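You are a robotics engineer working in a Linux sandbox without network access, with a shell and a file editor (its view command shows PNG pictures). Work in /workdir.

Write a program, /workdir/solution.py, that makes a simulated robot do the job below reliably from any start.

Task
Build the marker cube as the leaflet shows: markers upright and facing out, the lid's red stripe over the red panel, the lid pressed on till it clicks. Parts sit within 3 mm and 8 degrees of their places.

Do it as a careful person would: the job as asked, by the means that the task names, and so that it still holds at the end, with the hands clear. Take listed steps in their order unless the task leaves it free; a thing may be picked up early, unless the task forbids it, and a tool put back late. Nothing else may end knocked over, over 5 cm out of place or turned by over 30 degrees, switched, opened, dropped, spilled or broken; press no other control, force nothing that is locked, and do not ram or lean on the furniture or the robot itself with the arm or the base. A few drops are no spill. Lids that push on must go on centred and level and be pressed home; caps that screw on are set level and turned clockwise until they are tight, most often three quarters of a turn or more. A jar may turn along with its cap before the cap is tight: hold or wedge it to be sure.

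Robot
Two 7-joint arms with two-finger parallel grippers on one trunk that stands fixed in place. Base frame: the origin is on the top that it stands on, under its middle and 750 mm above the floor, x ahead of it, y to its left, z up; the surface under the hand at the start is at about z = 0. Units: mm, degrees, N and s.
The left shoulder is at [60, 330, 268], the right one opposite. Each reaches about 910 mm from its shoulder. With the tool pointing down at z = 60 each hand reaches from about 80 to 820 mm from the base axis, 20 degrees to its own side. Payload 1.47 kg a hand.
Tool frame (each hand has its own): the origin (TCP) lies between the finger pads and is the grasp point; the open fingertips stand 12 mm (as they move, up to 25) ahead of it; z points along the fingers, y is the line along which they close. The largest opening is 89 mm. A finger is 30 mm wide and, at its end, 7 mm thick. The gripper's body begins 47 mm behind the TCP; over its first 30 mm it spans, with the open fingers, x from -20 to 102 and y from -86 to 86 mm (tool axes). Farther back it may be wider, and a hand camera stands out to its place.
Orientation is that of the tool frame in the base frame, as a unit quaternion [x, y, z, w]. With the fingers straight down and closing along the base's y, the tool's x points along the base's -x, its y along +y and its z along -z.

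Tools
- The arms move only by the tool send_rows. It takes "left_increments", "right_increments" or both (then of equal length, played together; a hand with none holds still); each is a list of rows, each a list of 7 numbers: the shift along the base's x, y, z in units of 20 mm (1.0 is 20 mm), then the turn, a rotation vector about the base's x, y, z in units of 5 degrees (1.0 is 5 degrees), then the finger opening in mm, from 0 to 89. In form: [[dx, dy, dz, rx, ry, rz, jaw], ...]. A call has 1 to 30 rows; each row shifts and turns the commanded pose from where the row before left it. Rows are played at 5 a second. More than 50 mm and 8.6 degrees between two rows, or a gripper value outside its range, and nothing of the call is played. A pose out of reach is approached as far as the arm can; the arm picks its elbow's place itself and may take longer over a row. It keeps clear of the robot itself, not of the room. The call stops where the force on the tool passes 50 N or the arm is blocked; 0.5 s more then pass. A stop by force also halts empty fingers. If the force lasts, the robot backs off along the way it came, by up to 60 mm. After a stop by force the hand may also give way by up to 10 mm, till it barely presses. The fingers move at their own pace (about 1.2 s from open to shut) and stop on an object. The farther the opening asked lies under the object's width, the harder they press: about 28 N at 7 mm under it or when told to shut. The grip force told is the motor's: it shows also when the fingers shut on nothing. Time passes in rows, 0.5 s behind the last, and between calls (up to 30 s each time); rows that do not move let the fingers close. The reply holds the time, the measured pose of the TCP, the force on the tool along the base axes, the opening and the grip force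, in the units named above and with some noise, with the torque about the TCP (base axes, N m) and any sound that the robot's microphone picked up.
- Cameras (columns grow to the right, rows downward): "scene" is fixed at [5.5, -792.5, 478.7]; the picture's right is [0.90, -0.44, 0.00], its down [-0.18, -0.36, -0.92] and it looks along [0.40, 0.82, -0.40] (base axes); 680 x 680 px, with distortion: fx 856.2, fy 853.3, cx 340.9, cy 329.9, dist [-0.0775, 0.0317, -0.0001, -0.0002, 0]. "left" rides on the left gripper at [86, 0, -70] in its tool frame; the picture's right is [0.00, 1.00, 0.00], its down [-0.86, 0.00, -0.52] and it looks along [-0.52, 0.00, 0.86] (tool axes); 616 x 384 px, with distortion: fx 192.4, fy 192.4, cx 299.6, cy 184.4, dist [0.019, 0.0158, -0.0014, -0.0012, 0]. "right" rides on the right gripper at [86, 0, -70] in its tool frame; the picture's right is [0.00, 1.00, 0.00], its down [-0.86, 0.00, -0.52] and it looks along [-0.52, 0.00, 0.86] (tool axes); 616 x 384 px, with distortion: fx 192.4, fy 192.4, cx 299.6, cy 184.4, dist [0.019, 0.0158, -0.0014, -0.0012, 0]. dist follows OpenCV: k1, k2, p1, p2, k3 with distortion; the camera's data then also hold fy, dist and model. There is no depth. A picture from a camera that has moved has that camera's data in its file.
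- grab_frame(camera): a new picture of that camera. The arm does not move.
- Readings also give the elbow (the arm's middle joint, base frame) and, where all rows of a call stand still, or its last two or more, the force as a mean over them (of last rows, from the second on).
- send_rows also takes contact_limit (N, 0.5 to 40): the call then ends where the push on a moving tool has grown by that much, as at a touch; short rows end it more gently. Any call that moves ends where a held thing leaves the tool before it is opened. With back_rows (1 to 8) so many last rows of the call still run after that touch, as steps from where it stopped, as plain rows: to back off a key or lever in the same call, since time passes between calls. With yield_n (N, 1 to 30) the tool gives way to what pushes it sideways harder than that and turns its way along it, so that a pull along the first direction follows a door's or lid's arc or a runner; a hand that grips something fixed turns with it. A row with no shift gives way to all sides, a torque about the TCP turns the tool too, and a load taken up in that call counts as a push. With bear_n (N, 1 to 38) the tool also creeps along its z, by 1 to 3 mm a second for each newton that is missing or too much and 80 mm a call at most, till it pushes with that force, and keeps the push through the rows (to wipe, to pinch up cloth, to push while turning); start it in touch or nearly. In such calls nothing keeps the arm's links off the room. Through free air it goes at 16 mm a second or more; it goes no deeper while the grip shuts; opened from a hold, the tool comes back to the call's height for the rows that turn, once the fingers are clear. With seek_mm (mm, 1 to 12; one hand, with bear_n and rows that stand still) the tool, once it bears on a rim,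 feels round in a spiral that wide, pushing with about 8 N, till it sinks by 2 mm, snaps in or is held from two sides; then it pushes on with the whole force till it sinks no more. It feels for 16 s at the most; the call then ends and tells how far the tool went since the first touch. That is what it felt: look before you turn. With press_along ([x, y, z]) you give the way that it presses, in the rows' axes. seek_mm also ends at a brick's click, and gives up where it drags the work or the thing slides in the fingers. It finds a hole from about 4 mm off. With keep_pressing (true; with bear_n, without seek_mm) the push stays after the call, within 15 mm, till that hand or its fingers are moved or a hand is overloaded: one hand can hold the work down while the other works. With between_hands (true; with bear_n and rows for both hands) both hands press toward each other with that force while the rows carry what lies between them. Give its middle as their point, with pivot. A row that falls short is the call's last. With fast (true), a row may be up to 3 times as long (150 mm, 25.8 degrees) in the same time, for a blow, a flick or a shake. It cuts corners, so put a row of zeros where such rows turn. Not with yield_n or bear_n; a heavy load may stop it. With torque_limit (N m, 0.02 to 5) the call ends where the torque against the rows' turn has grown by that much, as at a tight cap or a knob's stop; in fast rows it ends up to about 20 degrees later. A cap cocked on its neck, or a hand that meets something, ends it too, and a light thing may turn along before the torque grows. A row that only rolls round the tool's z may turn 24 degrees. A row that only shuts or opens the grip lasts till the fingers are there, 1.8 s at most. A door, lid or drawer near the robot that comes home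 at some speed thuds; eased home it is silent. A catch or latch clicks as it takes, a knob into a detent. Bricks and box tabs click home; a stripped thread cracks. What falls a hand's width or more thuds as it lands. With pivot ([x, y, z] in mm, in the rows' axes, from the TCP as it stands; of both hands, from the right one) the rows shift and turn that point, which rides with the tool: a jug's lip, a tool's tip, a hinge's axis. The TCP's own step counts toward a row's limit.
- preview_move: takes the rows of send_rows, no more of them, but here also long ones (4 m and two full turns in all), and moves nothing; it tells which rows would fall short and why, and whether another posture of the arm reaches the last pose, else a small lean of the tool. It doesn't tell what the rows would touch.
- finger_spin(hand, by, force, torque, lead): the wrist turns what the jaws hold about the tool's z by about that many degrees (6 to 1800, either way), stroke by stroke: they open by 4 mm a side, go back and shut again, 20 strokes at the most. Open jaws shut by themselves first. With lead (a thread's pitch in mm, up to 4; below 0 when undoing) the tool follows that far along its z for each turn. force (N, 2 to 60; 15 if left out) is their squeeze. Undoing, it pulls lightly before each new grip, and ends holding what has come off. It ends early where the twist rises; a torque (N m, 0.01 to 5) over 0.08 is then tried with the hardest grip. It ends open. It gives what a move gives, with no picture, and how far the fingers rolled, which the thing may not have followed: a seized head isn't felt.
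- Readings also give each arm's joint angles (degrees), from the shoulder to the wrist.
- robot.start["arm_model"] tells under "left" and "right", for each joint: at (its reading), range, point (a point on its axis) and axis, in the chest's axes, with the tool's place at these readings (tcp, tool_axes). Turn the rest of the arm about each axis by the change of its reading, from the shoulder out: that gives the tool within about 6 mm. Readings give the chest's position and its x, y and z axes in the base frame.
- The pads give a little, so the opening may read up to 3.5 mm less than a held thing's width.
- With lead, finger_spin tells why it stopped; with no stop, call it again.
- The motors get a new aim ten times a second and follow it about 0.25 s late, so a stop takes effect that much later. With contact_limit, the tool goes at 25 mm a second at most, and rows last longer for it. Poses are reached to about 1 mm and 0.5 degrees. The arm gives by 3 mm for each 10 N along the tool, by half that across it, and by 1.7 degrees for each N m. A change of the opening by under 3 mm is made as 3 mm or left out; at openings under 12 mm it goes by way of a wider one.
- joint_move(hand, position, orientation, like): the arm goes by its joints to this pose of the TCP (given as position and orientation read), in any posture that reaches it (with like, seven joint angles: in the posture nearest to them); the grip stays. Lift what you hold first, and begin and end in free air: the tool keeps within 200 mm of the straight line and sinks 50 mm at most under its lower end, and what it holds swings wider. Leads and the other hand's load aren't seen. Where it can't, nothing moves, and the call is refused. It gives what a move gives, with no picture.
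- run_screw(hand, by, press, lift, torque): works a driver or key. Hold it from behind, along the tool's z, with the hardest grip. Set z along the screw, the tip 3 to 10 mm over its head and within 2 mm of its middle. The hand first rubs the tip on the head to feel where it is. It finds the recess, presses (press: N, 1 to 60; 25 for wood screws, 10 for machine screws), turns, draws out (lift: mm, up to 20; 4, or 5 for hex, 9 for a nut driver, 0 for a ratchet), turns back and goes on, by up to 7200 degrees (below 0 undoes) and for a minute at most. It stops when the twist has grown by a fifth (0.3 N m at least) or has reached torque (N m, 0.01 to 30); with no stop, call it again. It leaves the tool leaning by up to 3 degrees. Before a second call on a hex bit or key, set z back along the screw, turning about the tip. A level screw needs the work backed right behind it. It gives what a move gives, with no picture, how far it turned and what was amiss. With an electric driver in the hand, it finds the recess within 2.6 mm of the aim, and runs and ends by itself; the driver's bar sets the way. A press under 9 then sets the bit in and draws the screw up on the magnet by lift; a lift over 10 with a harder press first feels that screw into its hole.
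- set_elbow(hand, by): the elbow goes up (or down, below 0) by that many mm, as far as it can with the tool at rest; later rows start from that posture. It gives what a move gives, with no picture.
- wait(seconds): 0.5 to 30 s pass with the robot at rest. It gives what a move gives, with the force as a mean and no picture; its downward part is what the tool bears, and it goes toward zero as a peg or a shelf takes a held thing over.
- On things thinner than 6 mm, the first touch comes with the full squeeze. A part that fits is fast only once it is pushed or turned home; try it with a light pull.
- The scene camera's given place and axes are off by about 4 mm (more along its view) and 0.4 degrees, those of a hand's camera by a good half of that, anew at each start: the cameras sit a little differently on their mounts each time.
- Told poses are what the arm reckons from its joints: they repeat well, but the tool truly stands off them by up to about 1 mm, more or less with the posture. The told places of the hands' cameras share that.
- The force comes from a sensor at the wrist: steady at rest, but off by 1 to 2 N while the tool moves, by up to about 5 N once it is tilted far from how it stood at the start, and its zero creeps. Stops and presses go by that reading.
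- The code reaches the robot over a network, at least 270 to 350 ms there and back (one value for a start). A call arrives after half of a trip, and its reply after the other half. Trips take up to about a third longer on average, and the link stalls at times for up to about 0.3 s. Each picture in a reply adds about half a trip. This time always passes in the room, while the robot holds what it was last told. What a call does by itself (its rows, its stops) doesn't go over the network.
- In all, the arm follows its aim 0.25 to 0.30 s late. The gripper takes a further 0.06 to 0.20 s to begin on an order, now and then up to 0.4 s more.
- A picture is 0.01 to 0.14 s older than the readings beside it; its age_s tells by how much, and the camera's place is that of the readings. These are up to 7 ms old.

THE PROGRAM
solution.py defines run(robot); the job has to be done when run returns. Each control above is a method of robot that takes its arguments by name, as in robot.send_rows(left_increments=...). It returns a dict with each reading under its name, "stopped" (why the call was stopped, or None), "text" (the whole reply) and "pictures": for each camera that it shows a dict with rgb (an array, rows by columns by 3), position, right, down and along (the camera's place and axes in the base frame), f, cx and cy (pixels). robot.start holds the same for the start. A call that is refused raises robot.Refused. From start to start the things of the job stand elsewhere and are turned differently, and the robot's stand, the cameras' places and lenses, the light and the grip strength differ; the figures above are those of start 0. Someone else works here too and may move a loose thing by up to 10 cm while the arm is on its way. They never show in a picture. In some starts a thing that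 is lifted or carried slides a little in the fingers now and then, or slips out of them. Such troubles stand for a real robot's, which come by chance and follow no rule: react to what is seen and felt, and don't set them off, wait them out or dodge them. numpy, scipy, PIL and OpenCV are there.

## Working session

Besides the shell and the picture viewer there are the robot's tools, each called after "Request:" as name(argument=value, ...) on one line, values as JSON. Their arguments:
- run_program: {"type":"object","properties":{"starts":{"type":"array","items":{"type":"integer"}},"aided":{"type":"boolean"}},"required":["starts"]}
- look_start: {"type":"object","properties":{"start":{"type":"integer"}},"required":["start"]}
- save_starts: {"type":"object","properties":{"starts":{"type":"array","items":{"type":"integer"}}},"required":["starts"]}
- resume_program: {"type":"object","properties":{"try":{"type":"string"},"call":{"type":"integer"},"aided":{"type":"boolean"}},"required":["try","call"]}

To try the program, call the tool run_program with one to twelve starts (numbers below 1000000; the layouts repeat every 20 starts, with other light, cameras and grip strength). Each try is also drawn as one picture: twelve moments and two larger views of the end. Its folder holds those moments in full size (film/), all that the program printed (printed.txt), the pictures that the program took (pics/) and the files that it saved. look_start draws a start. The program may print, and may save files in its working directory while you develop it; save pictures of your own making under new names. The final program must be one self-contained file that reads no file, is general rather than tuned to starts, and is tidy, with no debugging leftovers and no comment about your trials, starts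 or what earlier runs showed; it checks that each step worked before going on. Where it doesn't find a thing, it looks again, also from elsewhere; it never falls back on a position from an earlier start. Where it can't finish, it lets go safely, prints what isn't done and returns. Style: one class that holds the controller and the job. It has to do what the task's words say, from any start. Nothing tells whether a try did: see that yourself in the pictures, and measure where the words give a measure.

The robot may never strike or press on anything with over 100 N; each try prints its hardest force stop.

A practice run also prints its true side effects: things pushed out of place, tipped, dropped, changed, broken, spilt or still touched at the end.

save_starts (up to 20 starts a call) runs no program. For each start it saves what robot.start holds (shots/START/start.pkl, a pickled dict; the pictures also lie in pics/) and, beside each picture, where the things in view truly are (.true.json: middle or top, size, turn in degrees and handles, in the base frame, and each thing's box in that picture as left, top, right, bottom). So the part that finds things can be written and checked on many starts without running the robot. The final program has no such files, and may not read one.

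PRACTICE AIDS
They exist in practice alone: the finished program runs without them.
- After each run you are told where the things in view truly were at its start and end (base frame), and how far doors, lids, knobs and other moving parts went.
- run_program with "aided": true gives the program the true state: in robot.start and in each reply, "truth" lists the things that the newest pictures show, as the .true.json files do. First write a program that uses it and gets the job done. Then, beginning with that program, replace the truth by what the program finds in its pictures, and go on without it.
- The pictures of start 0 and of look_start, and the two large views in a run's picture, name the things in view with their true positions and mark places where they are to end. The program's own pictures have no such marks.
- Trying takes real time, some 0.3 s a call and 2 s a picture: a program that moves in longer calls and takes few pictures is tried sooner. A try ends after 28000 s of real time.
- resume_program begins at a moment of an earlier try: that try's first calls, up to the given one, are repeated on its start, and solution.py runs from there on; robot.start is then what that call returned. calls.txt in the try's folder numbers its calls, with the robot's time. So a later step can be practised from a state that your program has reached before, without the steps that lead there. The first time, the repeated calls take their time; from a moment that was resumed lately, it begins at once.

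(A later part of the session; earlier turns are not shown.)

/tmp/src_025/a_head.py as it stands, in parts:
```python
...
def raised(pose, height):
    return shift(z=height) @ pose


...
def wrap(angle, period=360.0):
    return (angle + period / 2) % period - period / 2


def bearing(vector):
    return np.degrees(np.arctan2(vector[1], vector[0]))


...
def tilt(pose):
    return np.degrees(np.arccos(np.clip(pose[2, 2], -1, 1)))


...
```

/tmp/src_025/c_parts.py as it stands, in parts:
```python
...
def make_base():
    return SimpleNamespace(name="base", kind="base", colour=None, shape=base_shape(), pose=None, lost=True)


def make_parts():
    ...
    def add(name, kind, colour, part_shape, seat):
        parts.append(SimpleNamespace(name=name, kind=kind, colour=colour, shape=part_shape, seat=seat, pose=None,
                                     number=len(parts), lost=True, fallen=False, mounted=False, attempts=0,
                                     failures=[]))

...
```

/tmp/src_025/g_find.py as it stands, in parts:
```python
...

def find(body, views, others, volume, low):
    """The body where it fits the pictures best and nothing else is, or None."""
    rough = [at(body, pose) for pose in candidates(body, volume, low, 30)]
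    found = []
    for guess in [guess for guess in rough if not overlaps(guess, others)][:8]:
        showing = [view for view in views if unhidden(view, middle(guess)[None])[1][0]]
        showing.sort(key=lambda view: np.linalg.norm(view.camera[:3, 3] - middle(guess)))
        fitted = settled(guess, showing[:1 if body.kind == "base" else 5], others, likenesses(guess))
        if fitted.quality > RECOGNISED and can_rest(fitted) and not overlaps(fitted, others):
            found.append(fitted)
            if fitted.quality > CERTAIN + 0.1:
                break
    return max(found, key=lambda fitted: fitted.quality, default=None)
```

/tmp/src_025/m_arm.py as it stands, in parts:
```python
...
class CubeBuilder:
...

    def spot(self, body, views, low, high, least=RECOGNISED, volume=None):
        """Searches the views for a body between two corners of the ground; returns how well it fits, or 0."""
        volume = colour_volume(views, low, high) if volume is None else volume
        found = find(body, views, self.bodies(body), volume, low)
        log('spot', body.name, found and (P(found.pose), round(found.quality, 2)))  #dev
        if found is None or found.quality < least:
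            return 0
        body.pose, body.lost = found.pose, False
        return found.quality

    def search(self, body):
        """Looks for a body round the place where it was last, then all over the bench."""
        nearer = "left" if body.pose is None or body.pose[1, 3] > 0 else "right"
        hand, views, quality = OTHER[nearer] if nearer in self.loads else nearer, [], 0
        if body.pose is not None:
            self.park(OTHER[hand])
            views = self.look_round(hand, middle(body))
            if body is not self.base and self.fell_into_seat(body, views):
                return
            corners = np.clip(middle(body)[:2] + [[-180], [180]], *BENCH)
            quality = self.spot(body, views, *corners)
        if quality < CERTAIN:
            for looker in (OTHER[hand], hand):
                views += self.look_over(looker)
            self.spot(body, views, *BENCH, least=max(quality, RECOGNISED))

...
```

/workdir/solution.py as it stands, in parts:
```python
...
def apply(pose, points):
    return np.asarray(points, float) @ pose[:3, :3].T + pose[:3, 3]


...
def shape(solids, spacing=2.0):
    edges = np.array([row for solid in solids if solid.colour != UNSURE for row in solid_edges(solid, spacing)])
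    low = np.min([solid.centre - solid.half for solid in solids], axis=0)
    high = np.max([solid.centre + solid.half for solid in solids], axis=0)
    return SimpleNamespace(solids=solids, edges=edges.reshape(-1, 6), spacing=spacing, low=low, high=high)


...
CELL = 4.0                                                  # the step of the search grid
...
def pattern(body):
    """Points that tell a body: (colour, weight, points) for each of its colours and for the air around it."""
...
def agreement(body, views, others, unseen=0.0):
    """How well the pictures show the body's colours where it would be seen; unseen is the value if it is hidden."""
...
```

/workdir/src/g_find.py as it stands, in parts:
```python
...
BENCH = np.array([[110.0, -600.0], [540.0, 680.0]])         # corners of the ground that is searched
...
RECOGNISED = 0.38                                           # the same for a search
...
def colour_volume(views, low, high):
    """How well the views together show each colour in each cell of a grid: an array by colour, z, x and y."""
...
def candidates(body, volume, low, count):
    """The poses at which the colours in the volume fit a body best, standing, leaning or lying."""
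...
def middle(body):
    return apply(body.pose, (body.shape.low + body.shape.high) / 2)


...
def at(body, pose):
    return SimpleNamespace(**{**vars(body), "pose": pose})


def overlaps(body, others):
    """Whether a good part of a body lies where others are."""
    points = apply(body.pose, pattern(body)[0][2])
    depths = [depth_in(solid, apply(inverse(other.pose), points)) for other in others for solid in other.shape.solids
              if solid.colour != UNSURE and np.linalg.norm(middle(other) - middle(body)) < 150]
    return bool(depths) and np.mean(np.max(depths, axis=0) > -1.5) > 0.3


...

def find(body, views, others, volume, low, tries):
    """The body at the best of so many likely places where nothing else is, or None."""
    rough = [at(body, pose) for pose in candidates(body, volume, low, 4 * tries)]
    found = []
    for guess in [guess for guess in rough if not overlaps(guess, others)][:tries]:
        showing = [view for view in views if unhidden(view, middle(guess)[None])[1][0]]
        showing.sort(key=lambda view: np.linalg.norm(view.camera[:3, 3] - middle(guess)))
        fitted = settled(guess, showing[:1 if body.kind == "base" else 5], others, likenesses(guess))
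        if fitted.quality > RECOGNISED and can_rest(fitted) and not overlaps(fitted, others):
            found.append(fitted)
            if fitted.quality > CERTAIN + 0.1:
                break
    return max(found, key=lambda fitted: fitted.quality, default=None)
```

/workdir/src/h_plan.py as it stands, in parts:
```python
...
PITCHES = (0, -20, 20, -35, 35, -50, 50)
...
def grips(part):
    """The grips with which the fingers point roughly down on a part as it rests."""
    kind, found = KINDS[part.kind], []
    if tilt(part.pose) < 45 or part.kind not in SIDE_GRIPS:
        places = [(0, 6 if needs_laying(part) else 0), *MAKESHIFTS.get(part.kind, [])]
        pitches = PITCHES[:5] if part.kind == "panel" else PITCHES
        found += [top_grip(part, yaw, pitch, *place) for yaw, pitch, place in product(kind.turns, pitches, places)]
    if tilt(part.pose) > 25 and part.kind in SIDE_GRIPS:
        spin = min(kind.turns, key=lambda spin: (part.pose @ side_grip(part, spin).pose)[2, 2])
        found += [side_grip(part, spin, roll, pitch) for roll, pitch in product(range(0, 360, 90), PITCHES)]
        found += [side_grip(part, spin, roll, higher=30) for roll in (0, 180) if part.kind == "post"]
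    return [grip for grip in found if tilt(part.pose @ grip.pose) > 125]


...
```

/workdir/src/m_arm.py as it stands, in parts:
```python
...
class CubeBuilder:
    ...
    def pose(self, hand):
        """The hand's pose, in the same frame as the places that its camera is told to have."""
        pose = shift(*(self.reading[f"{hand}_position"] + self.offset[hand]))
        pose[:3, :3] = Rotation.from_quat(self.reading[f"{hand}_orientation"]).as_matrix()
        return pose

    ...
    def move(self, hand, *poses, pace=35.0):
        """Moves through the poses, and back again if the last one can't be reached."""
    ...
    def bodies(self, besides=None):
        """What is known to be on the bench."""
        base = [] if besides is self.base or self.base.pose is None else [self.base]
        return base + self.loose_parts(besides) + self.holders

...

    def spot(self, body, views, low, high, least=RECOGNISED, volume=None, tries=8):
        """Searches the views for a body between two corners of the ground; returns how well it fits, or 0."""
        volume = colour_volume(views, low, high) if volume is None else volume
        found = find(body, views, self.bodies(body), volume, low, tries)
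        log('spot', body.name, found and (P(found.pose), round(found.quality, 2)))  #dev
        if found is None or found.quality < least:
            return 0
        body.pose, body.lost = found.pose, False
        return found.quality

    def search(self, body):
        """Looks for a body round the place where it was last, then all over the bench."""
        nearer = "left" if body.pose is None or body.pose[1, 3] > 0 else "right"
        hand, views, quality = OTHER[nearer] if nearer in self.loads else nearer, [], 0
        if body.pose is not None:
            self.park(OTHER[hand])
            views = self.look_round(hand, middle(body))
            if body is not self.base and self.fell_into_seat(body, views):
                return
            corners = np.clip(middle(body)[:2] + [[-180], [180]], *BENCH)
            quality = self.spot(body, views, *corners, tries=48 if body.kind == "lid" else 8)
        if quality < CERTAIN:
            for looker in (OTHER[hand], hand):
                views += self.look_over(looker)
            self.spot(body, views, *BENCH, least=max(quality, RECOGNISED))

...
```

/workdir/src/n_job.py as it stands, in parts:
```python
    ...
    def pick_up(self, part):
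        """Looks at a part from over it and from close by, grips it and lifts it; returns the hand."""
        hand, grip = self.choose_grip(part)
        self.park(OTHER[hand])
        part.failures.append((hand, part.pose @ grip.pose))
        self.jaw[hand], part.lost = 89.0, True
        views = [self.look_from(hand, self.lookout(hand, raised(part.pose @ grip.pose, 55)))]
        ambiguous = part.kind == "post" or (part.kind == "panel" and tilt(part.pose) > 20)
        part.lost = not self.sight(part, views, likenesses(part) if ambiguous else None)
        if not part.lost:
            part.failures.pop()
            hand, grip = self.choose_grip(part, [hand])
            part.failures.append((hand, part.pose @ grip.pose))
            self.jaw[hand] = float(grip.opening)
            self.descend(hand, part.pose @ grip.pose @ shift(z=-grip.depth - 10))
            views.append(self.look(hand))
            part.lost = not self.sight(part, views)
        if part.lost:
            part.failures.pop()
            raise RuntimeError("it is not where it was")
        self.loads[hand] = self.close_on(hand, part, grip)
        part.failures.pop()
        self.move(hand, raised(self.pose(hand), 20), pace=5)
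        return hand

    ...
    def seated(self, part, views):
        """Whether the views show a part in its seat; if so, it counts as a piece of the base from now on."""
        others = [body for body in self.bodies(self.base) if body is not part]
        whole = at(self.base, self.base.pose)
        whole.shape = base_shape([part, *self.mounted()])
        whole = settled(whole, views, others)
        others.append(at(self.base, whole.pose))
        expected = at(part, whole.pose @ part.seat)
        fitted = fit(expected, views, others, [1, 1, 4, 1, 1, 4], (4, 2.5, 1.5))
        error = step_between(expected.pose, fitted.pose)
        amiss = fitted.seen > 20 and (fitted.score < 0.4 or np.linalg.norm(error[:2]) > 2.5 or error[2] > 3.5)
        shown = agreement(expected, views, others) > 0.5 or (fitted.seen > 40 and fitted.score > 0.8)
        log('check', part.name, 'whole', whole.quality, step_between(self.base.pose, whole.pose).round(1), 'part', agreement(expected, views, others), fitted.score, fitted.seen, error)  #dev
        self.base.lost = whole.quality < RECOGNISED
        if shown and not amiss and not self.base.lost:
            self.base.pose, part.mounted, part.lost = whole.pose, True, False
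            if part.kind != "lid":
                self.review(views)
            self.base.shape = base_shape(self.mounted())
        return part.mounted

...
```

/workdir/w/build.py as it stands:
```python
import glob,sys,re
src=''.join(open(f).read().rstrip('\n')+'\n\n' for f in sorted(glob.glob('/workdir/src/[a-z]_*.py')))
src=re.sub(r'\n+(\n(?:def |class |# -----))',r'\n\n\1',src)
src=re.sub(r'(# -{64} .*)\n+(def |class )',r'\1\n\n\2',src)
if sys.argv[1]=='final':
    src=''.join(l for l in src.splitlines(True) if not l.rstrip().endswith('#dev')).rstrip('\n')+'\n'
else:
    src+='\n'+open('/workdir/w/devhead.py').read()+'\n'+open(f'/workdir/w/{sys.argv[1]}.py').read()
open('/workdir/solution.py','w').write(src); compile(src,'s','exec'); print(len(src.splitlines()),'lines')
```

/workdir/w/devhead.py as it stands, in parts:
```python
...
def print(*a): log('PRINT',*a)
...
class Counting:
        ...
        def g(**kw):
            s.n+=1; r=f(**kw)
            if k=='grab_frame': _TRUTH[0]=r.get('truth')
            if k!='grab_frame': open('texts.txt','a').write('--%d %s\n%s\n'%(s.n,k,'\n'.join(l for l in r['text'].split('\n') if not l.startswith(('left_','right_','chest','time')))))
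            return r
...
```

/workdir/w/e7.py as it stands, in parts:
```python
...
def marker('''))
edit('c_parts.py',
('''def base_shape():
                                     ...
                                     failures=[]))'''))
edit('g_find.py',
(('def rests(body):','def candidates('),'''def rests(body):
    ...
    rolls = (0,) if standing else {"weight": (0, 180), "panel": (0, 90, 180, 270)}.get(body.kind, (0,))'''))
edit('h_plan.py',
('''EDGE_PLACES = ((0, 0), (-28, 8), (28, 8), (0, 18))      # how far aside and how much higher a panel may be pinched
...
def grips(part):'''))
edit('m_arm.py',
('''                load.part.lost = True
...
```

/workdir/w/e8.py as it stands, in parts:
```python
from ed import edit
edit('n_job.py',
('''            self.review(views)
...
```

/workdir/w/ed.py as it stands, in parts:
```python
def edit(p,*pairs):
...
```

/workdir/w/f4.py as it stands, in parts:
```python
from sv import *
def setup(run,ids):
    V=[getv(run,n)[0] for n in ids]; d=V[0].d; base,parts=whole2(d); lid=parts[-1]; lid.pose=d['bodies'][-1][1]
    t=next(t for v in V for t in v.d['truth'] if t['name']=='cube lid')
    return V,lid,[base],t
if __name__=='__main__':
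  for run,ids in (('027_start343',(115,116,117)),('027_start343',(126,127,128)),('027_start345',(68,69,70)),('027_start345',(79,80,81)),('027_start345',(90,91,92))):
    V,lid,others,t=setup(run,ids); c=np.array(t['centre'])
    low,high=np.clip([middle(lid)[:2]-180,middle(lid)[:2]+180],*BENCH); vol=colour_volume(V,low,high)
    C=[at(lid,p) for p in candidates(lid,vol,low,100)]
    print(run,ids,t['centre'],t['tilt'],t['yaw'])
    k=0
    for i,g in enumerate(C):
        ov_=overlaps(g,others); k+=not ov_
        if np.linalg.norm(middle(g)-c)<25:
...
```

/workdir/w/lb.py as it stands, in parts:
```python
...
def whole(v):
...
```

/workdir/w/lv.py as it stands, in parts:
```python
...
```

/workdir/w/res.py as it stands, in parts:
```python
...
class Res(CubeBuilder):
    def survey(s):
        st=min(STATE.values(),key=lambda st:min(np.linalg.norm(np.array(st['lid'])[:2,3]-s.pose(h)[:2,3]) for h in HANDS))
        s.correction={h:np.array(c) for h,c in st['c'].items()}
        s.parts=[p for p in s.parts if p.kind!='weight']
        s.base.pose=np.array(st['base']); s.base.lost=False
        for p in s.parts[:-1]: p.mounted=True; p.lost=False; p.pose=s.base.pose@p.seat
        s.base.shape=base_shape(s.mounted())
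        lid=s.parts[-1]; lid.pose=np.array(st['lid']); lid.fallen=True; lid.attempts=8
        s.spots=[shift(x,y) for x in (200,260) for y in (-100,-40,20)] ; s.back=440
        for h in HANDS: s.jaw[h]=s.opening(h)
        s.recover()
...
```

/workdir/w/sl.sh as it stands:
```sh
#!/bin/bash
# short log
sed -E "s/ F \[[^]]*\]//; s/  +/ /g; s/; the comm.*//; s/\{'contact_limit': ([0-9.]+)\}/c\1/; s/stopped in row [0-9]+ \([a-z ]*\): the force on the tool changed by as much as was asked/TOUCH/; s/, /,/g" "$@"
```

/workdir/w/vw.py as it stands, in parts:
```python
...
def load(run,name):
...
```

Request:
resume_program(try="027_start345", call=329, aided=true)

```text
start 345: the program ran to its end; ended at 903 s after 140 calls; force stops 0; side effects: none; picture: runs/028_start345/film.png
truly, at the start (base frame, mm): cube base middle [344.0, 57.0, 51.0], turned -55.0 degrees; brass weight middle [336.0, 234.0, 28.0], turned 142.0 degrees; brass weight middle [341.0, 431.0, 28.0], turned -99.0 degrees; steel weight middle [172.0, 239.0, 20.0], turned 103.0 degrees; corner post middle [400.0, 424.0, 48.0], turned -90.0 degrees; corner post middle [400.0, 368.0, 48.0], turned -90.0 degrees; corner post middle [400.0, 312.0, 48.0], turned -90.0 degrees; corner post middle [400.0, 256.0, 48.0], turned -90.0 degrees; red marker panel middle [371.0, -316.0, 45.0], turned -88.0 degrees; blue marker panel middle [262.0, -320.0, 45.0], turned -88.0 degrees; green marker panel middle [426.0, -314.0, 45.0], turned -88.0 degrees; yellow marker panel middle [316.0, -318.0, 45.0], turned -88.0 degrees; cube lid middle [392.0, -114.0, 17.0], turned 96.0 degrees; kitting board middle [340.0, 340.0, 10.0], turned -90.0 degrees; kitting board middle [339.0, -249.0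, 11.0], turned -88.0 degrees; small white box middle [531.0, 451.0, 34.0], turned -90.0 degrees
truly, at the end (base frame, mm): cube base middle [344.0, 57.0, 51.0], turned -55.0 degrees; brass weight middle [336.0, 234.0, 28.0], turned 142.0 degrees; brass weight middle [341.0, 431.0, 28.0], turned -99.0 degrees; steel weight middle [172.0, 239.0, 20.0], turned 103.0 degrees; corner post middle [409.0, 46.0, 54.0], turned -145.0 degrees; corner post middle [280.0, 68.0, 54.0], turned -147.0 degrees; corner post middle [355.0, 121.0, 54.0], turned -56.0 degrees; corner post middle [333.0, -7.0, 54.0], turned -142.0 degrees; red marker panel middle [307.0, 30.0, 56.0], turned -54.0 degrees; blue marker panel middle [371.0, 21.0, 56.0], turned 35.0 degrees; green marker panel middle [381.0, 83.0, 56.0], turned 126.0 degrees; yellow marker panel middle [318.0, 95.0, 56.0], turned -145.0 degrees; cube lid middle [377.0, -16.0, 55.0], turned 41.0 degrees; grey lead middle [126.0, -594.0, 11.0]; table scale tare button middle [244.0, 720.0, 19.0], slid to -0.0 (shut 0.0, open 2.0); test lamp switch middle [467.0, -511.0, 30.0], turned to 7.0 degrees (shut -7.0, open 7.0)
truly, parts that move: table scale tare button slides from 0 (shut) to 2 (open) mm: -0 at the start, -0 to -0 on the way, -0 at the end; test lamp switch turns from -7 (shut) to 7 (open) degrees: 7 at the start, 7 to 7 on the way, 7 at the end; mailer box lid turns from 0 (shut) to 125 (open) degrees: -0 at the start, -0 to -0 on the way, -0 at the end
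```

```bash
cd /workdir; cp w/final_025.py solution.py; grep -v "  view\|PRINT" runs/028_start345/log.txt | w/sl.sh | cut -c1-170 | awk '!/^ mv/ || /c6|stopped|TOUCH/ || NR<0' | head -60
```

```text
==== lid
spot lid None
spot lid None
TROUBLE lid the lid is nowhere to be seen
==== lid
spot lid ('(530.15 -102.67 46.65 y-87.0 t65.1)',0.42)
spot lid None
plans [(10.4,'l',3,'-50/0/0'),(10.5,'l',-177,'50/0/0'),(10.8,'l',3,'-35/0/0'),(11.1,'l',3,'-20/0/0')]
room lid 50
plans [(10.4,'l',3,'-50/0/0'),(10.5,'l',-177,'50/0/0'),(10.8,'l',3,'-35/0/0'),(11.1,'l',3,'-20/0/0')]
sight lid (529.69 -102.80 45.56 y-89.3 t62.1) moved [-0.5 -0.1 -1.1 -2.4 2.9 -2.2] q 0.34 0.59 270
plans [(10.1,'l',1,'-50/0/0'),(10.5,'l',1,'-35/0/0'),(10.7,'l',-179,'50/0/0'),(10.8,'l',-179,'35/0/0')]
 mv75 l t764 [ 501.3 -103.7 106. ] y1 e [-0.6 0.1 -0.7 0.1 -0.1 0. ] o 65.5 0.1 J [31,33,19,96,-27,48,-115] c6 
sight lid (541.78 -100.75 34.68 y-89.8 t56.2) moved [ 12.1 2.1 -10.9 -0.6 5.9 -0.4] q 0.24 0.49 521
TROUBLE lid it is not where it was
==== lid
spot lid ('(366.97 -10.49 53.06 y36.8 t71.2)',0.62)
plans [(6.4,'r',-53,'50/0/0'),(6.5,'l',-233,'-50/0/0'),(6.7,'r',-233,'-50/0/0'),(7.2,'r',-233,'-35/0/0')]
room lid 50
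plans [(6.4,'r',-53,'50/0/0'),(6.5,'l',-233,'-50/0/0'),(6.7,'r',-233,'-50/0/0'),(7.2,'r',-233,'-35/0/0')]
sight lid (366.72 -10.60 52.29 y36.8 t71.2) moved [-0.3 -0.1 -0.8 -0.1 0.2 -0.1] q 0.68 0.97 271
plans [(6.4,'r',-53,'50/0/0'),(6.7,'r',-233,'-50/0/0'),(7.2,'r',-233,'-35/0/0'),(8.0,'r',-53,'35/0/0')]
 mv96 r t811 [389. -39.3 108.9] y-53 e [ 0.1 0.8 0.2 0.1 0.2 -0. ] o 65.9 0.0 J [41,6,-8,132,30,48,-116] c6 
sight lid (366.75 -10.62 52.22 y36.8 t71.1) moved [ 0. -0. -0.1 -0.1 -0. 0. ] q 0.62 0.92 333
 mv99 r t815 [382.5 -31. 79.2] y-53 e [ 0.4 0. -0.1 0. -0.2 -0. ] o 65.9 0.1 J [41,10,-6,133,33,43,-117] c6 
TROUBLE ASIDE lid 50/0/0
 mv102 r t820 [382.5 -31.2 122. ] y-53 e [ 0.4 -0.4 -85.8 -0.1 -0.1 -0. ] o 35.1 0.1 J [41,4,-7,132,29,49,-113] stopped in row 1 (right hand): the held thing left the too
TROUBLE lid it slipped out of the fingers
==== lid
spot lid None
spot lid None
TROUBLE lid the lid is nowhere to be seen
```

```bash
cd /workdir; grep -h "^spot lid (" runs/02*/log.txt | sed -E 's/.*, ([0-9.]+)\)/\1/' | sort -n | head -12 | tr '\n' ' '; echo; awk '/mv99 /,/mv103 /' runs/028_start345/log.txt | cut -c1-190; python - <<'E'
import pickle
for k in range(24,32):
    d=pickle.load(open(f'/workdir/runs/028_start345/v{k:03d}.pkl','rb')); print(k,[(t['centre'],t['yaw'],t['tilt']) for t in d['truth'] if t['name']=='cube lid'])
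E
```

```text
0.42 0.42 0.62 0.65 0.66 0.69 0.72 0.72 0.74 0.76 0.78 0.78 
  mv99 r t815 [382.5 -31.   79.2] y-53 e [ 0.4  0.  -0.1  0.  -0.2 -0. ] F [-0.5 -0.1  0.4] o 65.9 0.1 J [41, 10, -6, 133, 33, 43, -117] {'contact_limit': 6} 
  mv100 r t817 [383.2 -31.6  79.9] y-53 e [ 0.7 -0.6  0.7  0.   0.   0. ] F [ 1.4 -1.8  2. ] o 48.1 26.5 J [41, 10, -6, 133, 33, 43, -117]  
  mv101 r t818 [382.1 -30.8 100. ] y-53 e [-1.1  0.8  0.1  0.   0.   0. ] F [-0.6 -0.4  0.4] o 47.1 1.1 J [41, 7, -6, 133, 31, 46, -115]  
TROUBLE ASIDE lid 50/0/0
  mv102 r t820 [382.5 -31.2 122. ] y-53 e [  0.4  -0.4 -85.8  -0.1  -0.1  -0. ] F [-0.6 -0.1  0.2] o 35.1 0.1 J [41, 4, -7, 132, 29, 49, -113]  stopped in row 1 (right hand): the held thing 
PRINT lid: it slipped out of the fingers
TROUBLE lid it slipped out of the fingers
  mv103 r t822 [382.8 -30.2 155.6] y-53 e [ 0.3  1.  -0.4  0.   0.   0. ] F [-0.6 -0.4  0.3] o 38.4 0.0 J [41, 1, -7, 130, 26, 53, -110]  
24 [([373.0, -19.0, 55.0], 37.0, 71)]
25 [([373.0, -19.0, 55.0], 37.0, 71)]
26 [([373.0, -19.0, 55.0], 37.0, 71)]
27 [([373.0, -19.0, 55.0], 37.0, 71)]
28 [([373.0, -19.0, 55.0], 37.0, 71)]
29 [([373.0, -19.0, 55.0], 37.0, 71)]
30 [([377.0, -16.0, 55.0], 41.0, 69)]
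31 [([377.0, -16.0, 55.0], 41.0, 69)]
```

```bash
cd /workdir/w; cat > /tmp/e.py <<'E'
from ed import edit
edit('m_arm.py',
 ("least=RECOGNISED, volume=None, tries=8):","least=RECOGNISED, volume=None):"),
 ("self.bodies(body), volume, low, tries)","self.bodies(body), volume, low)"),
 ("quality = self.spot(body, views, *corners, tries=48 if body.kind == \"lid\" else 8)","quality = self.spot(body, views, *corners)"))
edit('g_find.py',
 ("def find(body, views, others, volume, low, tries):","def find(body, views, others, volume, low):"),
 ('"""The body at the best of so many likely places where nothing else is, or None."""\n',
  '"""The body where it fits the pictures best and nothing else is, or None.\n\n    The leaflet is full of pictures of the lid, so more places are tried for it and it has to fit better.\n    """\n    tries, least = (64, RECOGNISED + 0.15) if body.kind == "lid" else (8, RECOGNISED)\n'),
 ("fitted.quality > RECOGNISED and can_rest","fitted.quality > least and can_rest"))
edit('h_plan.py',
 ('pitches = PITCHES[:5] if part.kind == "panel" else PITCHES','pitches = {"lid": PITCHES[:3], "panel": PITCHES[:5]}.get(part.kind, PITCHES)'))
E
PYTHONPATH=. python /tmp/e.py; cd ..; python w/build.py res
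```

```text
1651 lines
```

Request:
resume_program(try="027_start345", call=329, aided=true)

```text
start 345: the program ran to its end; ended at 994 s after 148 calls; force stops 0; side effects: none; picture: runs/029_start345/film.png
truly, at the start (base frame, mm): cube base middle [344.0, 57.0, 51.0], turned -55.0 degrees; brass weight middle [336.0, 234.0, 28.0], turned 142.0 degrees; brass weight middle [341.0, 431.0, 28.0], turned -99.0 degrees; steel weight middle [172.0, 239.0, 20.0], turned 103.0 degrees; corner post middle [400.0, 424.0, 48.0], turned -90.0 degrees; corner post middle [400.0, 368.0, 48.0], turned -90.0 degrees; corner post middle [400.0, 312.0, 48.0], turned -90.0 degrees; corner post middle [400.0, 256.0, 48.0], turned -90.0 degrees; red marker panel middle [371.0, -316.0, 45.0], turned -88.0 degrees; blue marker panel middle [262.0, -320.0, 45.0], turned -88.0 degrees; green marker panel middle [426.0, -314.0, 45.0], turned -88.0 degrees; yellow marker panel middle [316.0, -318.0, 45.0], turned -88.0 degrees; cube lid middle [392.0, -114.0, 17.0], turned 96.0 degrees; kitting board middle [340.0, 340.0, 10.0], turned -90.0 degrees; kitting board middle [339.0, -249.0, 11.0], turned -88.0 degrees; small white box middle [531.0, 451.0, 34.0], turned -90.0 degrees
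truly, at the end (base frame, mm): cube base middle [344.0, 57.0, 51.0], turned -55.0 degrees; brass weight middle [336.0, 234.0, 28.0], turned 142.0 degrees; brass weight middle [341.0, 431.0, 28.0], turned -99.0 degrees; steel weight middle [172.0, 239.0, 20.0], turned 103.0 degrees; corner post middle [409.0, 47.0, 54.0], turned -145.0 degrees; corner post middle [280.0, 68.0, 54.0], turned -146.0 degrees; corner post middle [355.0, 121.0, 54.0], turned -56.0 degrees; corner post middle [333.0, -7.0, 54.0], turned -144.0 degrees; red marker panel middle [307.0, 31.0, 56.0], turned -54.0 degrees; blue marker panel middle [372.0, 20.0, 56.0], turned 35.0 degrees; green marker panel middle [381.0, 83.0, 56.0], turned 126.0 degrees; yellow marker panel middle [318.0, 95.0, 56.0], turned -145.0 degrees; cube lid middle [373.0, -19.0, 55.0], turned 37.0 degrees; grey lead middle [126.0, -594.0, 11.0]; test lamp switch middle [467.0, -511.0, 30.0], turned to 7.0 degrees (shut -7.0, open 7.0); yellow lead middle [125.0, -688.0, 11.0]
truly, parts that move: table scale tare button slides from 0 (shut) to 2 (open) mm: -0 at the start, -0 to -0 on the way, -0 at the end; test lamp switch turns from -7 (shut) to 7 (open) degrees: 7 at the start, 7 to 7 on the way, 7 at the end; tracker power switch turns from -7 (shut) to 7 (open) degrees: -7 at the start, -7 to -7 on the way, -7 at the end
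```

Request:
resume_program(try="027_start343", call=600, aided=true)

```text
start 343: the program ran to its end; ended at 1243 s after 40 calls; force stops 0; side effects: none; picture: runs/030_start343/film.png
truly, at the start (base frame, mm): cube base middle [320.0, 174.0, 51.0], turned -82.0 degrees; brass weight middle [373.0, 306.0, 20.0], turned -104.0 degrees; brass weight middle [324.0, 586.0, 11.0], turned -176.0 degrees; steel weight middle [214.0, 394.0, 28.0], turned 132.0 degrees; corner post middle [350.0, 524.0, 48.0], turned -90.0 degrees; corner post middle [350.0, 468.0, 48.0], turned -90.0 degrees; corner post middle [350.0, 412.0, 48.0], turned -90.0 degrees; corner post middle [350.0, 356.0, 48.0], turned -90.0 degrees; red marker panel middle [320.0, -208.0, 45.0], turned -90.0 degrees; blue marker panel middle [210.0, -208.0, 45.0], turned -90.0 degrees; green marker panel middle [375.0, -208.0, 45.0], turned -90.0 degrees; yellow marker panel middle [265.0, -208.0, 45.0], turned -90.0 degrees; cube lid middle [301.0, -5.0, 17.0], turned -117.0 degrees; leaflet middle [525.0, 150.0, 133.0], turned -90.0 degrees; small white box middle [481.0, 551.0, 34.0], turned -90.0 degrees; kitting board middle [290.0, 440.0, 10.0], turned -90.0 degrees
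truly, at the end (base frame, mm): cube base middle [321.0, 168.0, 51.0], turned -85.0 degrees; brass weight middle [374.0, 309.0, 20.0], turned -110.0 degrees; brass weight middle [324.0, 586.0, 11.0], turned -176.0 degrees; steel weight middle [214.0, 394.0, 28.0], turned 132.0 degrees; corner post middle [363.0, 218.0, 54.0], turned 6.0 degrees; corner post middle [271.0, 210.0, 54.0], turned -85.0 degrees; corner post middle [279.0, 119.0, 54.0], turned -85.0 degrees; corner post middle [370.0, 127.0, 54.0], turned -175.0 degrees; red marker panel middle [274.0, 165.0, 56.0], turned -85.0 degrees; blue marker panel middle [324.0, 122.0, 56.0], turned 5.0 degrees; green marker panel middle [366.0, 172.0, 56.0], turned 94.0 degrees; cube lid middle [321.0, 168.0, 105.0], turned -85.0 degrees; tracker power switch middle [445.0, -550.0, 51.0], turned to -7.0 degrees (shut -7.0, open 7.0); kitting board middle [290.0, 440.0, 10.0], turned -90.0 degrees; log key middle [445.0, -600.0, 48.0], slid to -0.0 (shut 0.0, open 5.0); calibration key middle [445.0, -650.0, 48.0], slid to -0.0 (shut 0.0, open 5.0)
truly, parts that move: tracker power switch turns from -7 (shut) to 7 (open) degrees: -7 at the start, -7 to -7 on the way, -7 at the end; log key slides from 0 (shut) to 5 (open) mm: -0 at the start, -0 to -0 on the way, -0 at the end; test lamp switch turns from -7 (shut) to 7 (open) degrees: 7 at the start, 7 to 7 on the way, 7 at the end; table scale tare button slides from 0 (shut) to 2 (open) mm: -0 at the start, -0 to -0 on the way, -0 at the end; calibration key slides from 0 (shut) to 5 (open) mm: -0 at the start, -0 to -0 on the way, -0 at the end
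```

```bash
cd /workdir; cp w/final_025.py solution.py; for r in 029_start345 030_start343; do grep -v "  view\|PRINT\|  mv\|^room" runs/$r/log.txt | cut -c1-170 | head -30; echo; done; python w/lv.py 029_start345 3 .7 - 1 2 3 12 13 14 23 24 25 34 35 36
```

```text
==== lid
spot lid None
spot lid ('(367.56 -551.93 57.99 y-20.1 t65.4)', 0.53)
plans [(10.6, 'r', -199, '-20/0/0'), (23.4, 'r', -19, '20/0/0'), (224.7, 'l', -19, '20/0/0'), (227.8, 'l', -199, '-20/0/0')]
plans [(10.6, 'r', -199, '-20/0/0'), (23.4, 'r', -19, '20/0/0'), (224.7, 'l', -19, '20/0/0'), (227.8, 'l', -199, '-20/0/0')]
sight lid (369.26 -554.43 59.30 y-31.1 t66.4) moved [ 1.7 -2.5  1.3 -0.7  1.4 -8.3] q 0.03 0.05 149
TROUBLE lid it is not where it was
==== lid
spot lid None
spot lid None
TROUBLE lid the lid is nowhere to be seen
==== lid
spot lid None
spot lid None
TROUBLE lid the lid is nowhere to be seen
==== lid
spot lid None
spot lid None
TROUBLE lid the lid is nowhere to be seen

==== lid
spot lid ('(335.94 257.47 46.02 y-84.6 t54.5)', 0.75)
plans [(3.5, 'l', -175, 0), (6.7, 'l', -85, 0), (7.3, 'l', -85, '-20/0/0'), (7.6, 'l', 5, 0)]
plans [(3.5, 'l', -175, 0), (6.7, 'l', -85, 0), (7.3, 'l', -85, '-20/0/0'), (7.6, 'l', 5, 0)]
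sight lid (334.65 256.66 44.63 y-84.2 t54.6) moved [-1.3 -0.8 -1.4 -0.2  0.3 -0. ] q 0.83 0.98 321
plans [(3.8, 'l', -174, 0), (7.3, 'l', -85, '-20/0/0'), (7.8, 'l', 6, 0), (8.6, 'l', -265, '20/0/0')]
sight lid (334.83 256.66 45.00 y-84.3 t54.6) moved [ 0.2  0.   0.4  0.  -0.  -0.1] q 0.77 0.98 613
load [ 0.24 -0.11  5.98 -0.08 -0.16  0.11] slide 6.0 0.76 0.04 0.96 252
sight base (320.97 170.07 0.24 y-85.3 t0.0) moved [ 0.4  0.1 -0.   0.   0.  -0.1] q 0.68 0.93 605
load [ 0.17 -0.1   5.99 -0.1  -0.26  0.14] slide 0.0 0.87 0.87 0.97 258
sight base (320.77 169.97 0.51 y-85.3 t0.0) moved [-0.2 -0.1  0.3  0.   0.   0. ] q 0.68 0.92 945
INSERT lid [0 0] height 5.71 [0.5  0.47]
PUSH lid height -0.49 [ 0.74 -0.02]
check lid whole 0.71 [-0.6  0.4  0.1  0.   0.  -0.1] part 0.77 1.0 284 [ 0.1  -0.06  0.1   0.03  0.3   0.09]
```

View /tmp/a.png

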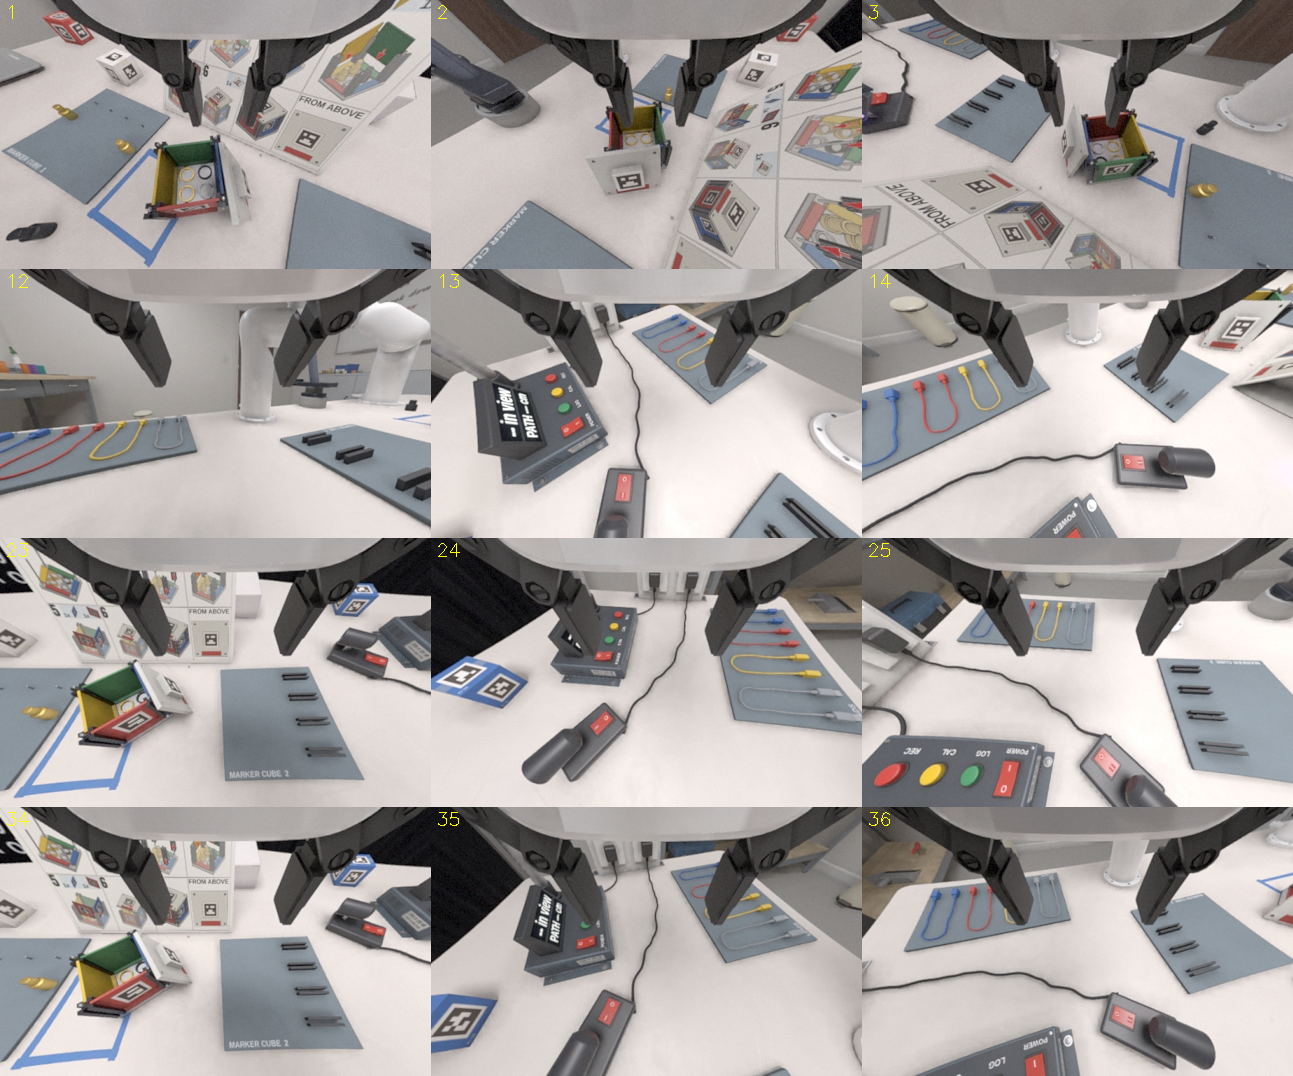

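```bash
cd /workdir/w; cat > f5.py <<'E'
from f4 import *
import time
for run,ids in (('027_start343',(115,116,117)),('027_start343',(126,127,128)),('027_start345',(68,69,70)),('027_start345',(79,80,81)),('029_start345',(1,2,3)),('024_start343',(75,76,77)),('024_start351',(68,69,70))):
    V,lid,others,t=setup(run,ids); c=np.array(t['centre'])
    low,high=np.clip([middle(lid)[:2]-180,middle(lid)[:2]+180],*BENCH)
    def rank(vol):
        C=[g for g in (at(lid,p) for p in candidates(lid,vol,low,100)) if not overlaps(g,others)]
        return next((i for i,g in enumerate(C) if np.linalg.norm(middle(g)-c)<20 and abs(wrap(bearing(g.pose[:,0])-t['yaw']))<20 and abs(tilt(g.pose)-t['tilt'])<20),None)
    vols=[colour_volume([v],low,high) for v in V]; t0=time.time()
    print(run,ids,'all',rank(colour_volume(V,low,high)),'single',[rank(v) for v in vols],'cut',rank(colour_volume(V,low,np.minimum(high,[470,1e3]))),'T%.0f'%(time.time()-t0),flush=True)
E
python f5.py
```

```text
027_start343 (115, 116, 117) all 25 single [None, None, 2] cut 25 T9
027_start343 (126, 127, 128) all 37 single [13, None, 25] cut 33 T9
027_start345 (68, 69, 70) all None single [None, None, None] cut None T8
027_start345 (79, 80, 81) all 25 single [None, None, None] cut 5 T7
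029_start345 (1, 2, 3) all None single [None, None, None] cut None T8
024_start343 (75, 76, 77) all 0 single [0, 2, 0] cut 0 T9
024_start351 (68, 69, 70) all 0 single [0, 0, 36] cut 0 T9
```

```bash
cd /workdir/w; cat > /tmp/e.py <<'E'
from ed import edit
edit('m_arm.py',
 ('''        """Looks for a body round the place where it was last, then all over the bench."""
''','''        """Looks for a body round the place where it was last, then all over the bench.

        Since a find may be mistaken, every other search goes back to the place where it went missing.
        """
        body.sought.append(body.pose)
        body.pose = body.sought[0] if len(body.sought) % 2 else body.pose
'''))
edit('n_job.py',
 ('''        part.failures.pop()
        self.move(hand, raised(self.pose(hand), 20), pace=5)''','''        part.failures.pop()
        part.sought.clear()
        self.move(hand, raised(self.pose(hand), 20), pace=5)'''),
 ('''            self.base.pose, part.mounted, part.lost = whole.pose, True, False
''','''            self.base.pose, part.mounted, part.lost = whole.pose, True, False
            self.base.sought.clear()
'''))
edit('c_parts.py',
 ('pose=None, lost=True)','pose=None, lost=True, sought=[])'),
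 ('failures=[]))','failures=[], sought=[]))'))
edit('g_find.py',('(64, RECOGNISED','(48, RECOGNISED'))
E
PYTHONPATH=. python /tmp/e.py; sed -i 's/lid.attempts=8/lid.attempts=4/' res.py; cd ..; python w/build.py res; awk 'length>120 && !/#dev/' src/*.py
```

```text
1658 lines
```

Request:
resume_program(try="027_start345", call=329, aided=true)

```text
start 345: the program ran to its end; ended at 1296 s after 281 calls; force stops 0; side effects: none; picture: runs/031_start345/film.png
truly, at the start (base frame, mm): cube base middle [344.0, 57.0, 51.0], turned -55.0 degrees; brass weight middle [336.0, 234.0, 28.0], turned 142.0 degrees; brass weight middle [341.0, 431.0, 28.0], turned -99.0 degrees; steel weight middle [172.0, 239.0, 20.0], turned 103.0 degrees; corner post middle [400.0, 424.0, 48.0], turned -90.0 degrees; corner post middle [400.0, 368.0, 48.0], turned -90.0 degrees; corner post middle [400.0, 312.0, 48.0], turned -90.0 degrees; corner post middle [400.0, 256.0, 48.0], turned -90.0 degrees; red marker panel middle [371.0, -316.0, 45.0], turned -88.0 degrees; blue marker panel middle [262.0, -320.0, 45.0], turned -88.0 degrees; green marker panel middle [426.0, -314.0, 45.0], turned -88.0 degrees; yellow marker panel middle [316.0, -318.0, 45.0], turned -88.0 degrees; cube lid middle [392.0, -114.0, 17.0], turned 96.0 degrees; kitting board middle [340.0, 340.0, 10.0], turned -90.0 degrees; kitting board middle [339.0, -249.0, 11.0], turned -88.0 degrees; small white box middle [531.0, 451.0, 34.0], turned -90.0 degrees
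truly, at the end (base frame, mm): cube base middle [344.0, 57.0, 51.0], turned -55.0 degrees; brass weight middle [336.0, 234.0, 28.0], turned 142.0 degrees; brass weight middle [341.0, 431.0, 28.0], turned -99.0 degrees; steel weight middle [172.0, 239.0, 20.0], turned 103.0 degrees; corner post middle [409.0, 47.0, 54.0], turned -145.0 degrees; corner post middle [280.0, 68.0, 54.0], turned -146.0 degrees; corner post middle [355.0, 121.0, 54.0], turned -56.0 degrees; corner post middle [333.0, -7.0, 54.0], turned -144.0 degrees; red marker panel middle [307.0, 31.0, 56.0], turned -54.0 degrees; blue marker panel middle [372.0, 20.0, 56.0], turned 35.0 degrees; green marker panel middle [381.0, 83.0, 56.0], turned 126.0 degrees; yellow marker panel middle [318.0, 95.0, 56.0], turned -145.0 degrees; cube lid middle [373.0, -19.0, 55.0], turned 37.0 degrees; grey lead middle [126.0, -594.0, 11.0]; test lamp switch middle [467.0, -511.0, 30.0], turned to 7.0 degrees (shut -7.0, open 7.0); yellow lead middle [125.0, -688.0, 11.0]
truly, parts that move: table scale tare button slides from 0 (shut) to 2 (open) mm: -0 at the start, -0 to -0 on the way, -0 at the end; test lamp switch turns from -7 (shut) to 7 (open) degrees: 7 at the start, 7 to 7 on the way, 7 at the end
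```

```bash
cd /workdir; cp w/final_025.py solution.py; grep "^spot\|TROUBLE" runs/031_start345/log.txt | cut -c1-100 | head -30; cd w; cat > f6.py <<'E'
from f4 import *
for run,ids in (('029_start345',(1,2,3)),('027_start345',(68,69,70))):
    V,lid,others,t=setup(run,ids); c=np.array(t['centre'])
    tp=pickle.load(open('/workdir/runs/028_start345/v029.pkl','rb'))['bodies'][-1][1]
    low,high=np.clip([middle(lid)[:2]-180,middle(lid)[:2]+180],*BENCH); vol=colour_volume(V,low,high)
    def sc(pose):
        out=[]
        for colour,w,p in pattern(lid):
            q=np.round((apply(pose,p)-[*low,0])/CELL).astype(int); q=q[(q[:,2]>=0)&(q[:,2]<vol.shape[1])&(q[:,0]<vol.shape[2])&(q[:,1]<vol.shape[3])]
            out.append((int(colour),len(p),round(float(vol[colour,q[:,2],q[:,0],q[:,1]].mean()),2)))
        return out
    print(run,'true',sc(tp),round(agreement(at(lid,tp),V,others),2))
    C=candidates(lid,vol,low,120)
    for i,p in enumerate(C):
        g=at(lid,p)
        if i in (0,5,20,60,119) or np.linalg.norm(middle(g)-c)<25: print('  ',i,middle(g).round(),round(tilt(p)),round(bearing(p[:,0])),sc(p),round(agreement(g,V,others),2))
E
python f6.py
```

```text
spot lid None
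spot lid None
TROUBLE lid the lid is nowhere to be seen
spot lid None
spot lid None
TROUBLE lid the lid is nowhere to be seen
spot lid None
spot lid None
TROUBLE lid the lid is nowhere to be seen
spot lid None
spot lid None
TROUBLE lid the lid is nowhere to be seen
spot lid None
spot lid None
TROUBLE lid the lid is nowhere to be seen
spot lid None
spot lid None
TROUBLE lid the lid is nowhere to be seen
spot lid None
spot lid None
TROUBLE lid the lid is nowhere to be seen
spot lid None
spot lid None
TROUBLE lid the lid is nowhere to be seen
029_start345 true [(1, 64, 0.07), (5, 38, 0.23), (6, 150, 0.55)] 0.65
   0 [267.  10.  54.] 65 120 [(1, 64, 0.7), (5, 38, 0.0), (6, 150, 0.69)] 0.82
   5 [ 511. -102.   62.] 65 -90 [(1, 64, 0.45), (5, 38, 0.12), (6, 150, 0.64)] 0.77
   20 [263.  14.  19.] 0 128 [(1, 64, 0.57), (5, 38, 0.03), (6, 150, 0.55)] 0.74
   60 [315.  42.  54.] 65 -60 [(1, 64, 0.62), (5, 38, 0.14), (6, 150, 0.18)] 0.15
   109 [367. -26.  62.] 65 -135 [(1, 64, 0.14), (5, 38, 0.07), (6, 150, 0.63)] 0.67
   119 [315. -66.  62.] 65 60 [(1, 64, 0.0), (5, 38, 0.0), (6, 150, 0.83)] 0.85
027_start345 true [(1, 64, 0.07), (5, 38, 0.21), (6, 150, 0.57)] 0.64
   0 [267.  10.  54.] 45 135 [(1, 64, 0.68), (5, 38, 0.03), (6, 150, 0.64)] 0.73
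   5 [ 511. -102.   62.] 65 -90 [(1, 64, 0.44), (5, 38, 0.11), (6, 150, 0.65)] 0.8
   20 [479. -38.  54.] 65 165 [(1, 64, 0.4), (5, 38, 0.03), (6, 150, 0.71)] 0.69
   60 [331.  34.  62.] 65 -120 [(1, 64, 0.57), (5, 38, 0.06), (6, 150, 0.32)] 0.41
   66 [371. -10.  62.] 65 -120 [(1, 64, 0.37), (5, 38, 0.06), (6, 150, 0.52)] 0.57
   73 [387. -38.  54.] 65 -150 [(1, 64, 0.04), (5, 38, 0.16), (6, 150, 0.74)] 0.73
   119 [419. -98.  11.] 0 8 [(1, 64, 0.0), (5, 38, 0.02), (6, 150, 0.81)] 0.73
```

```bash
cd /workdir; python w/build.py drop
```

```text
1670 lines
```

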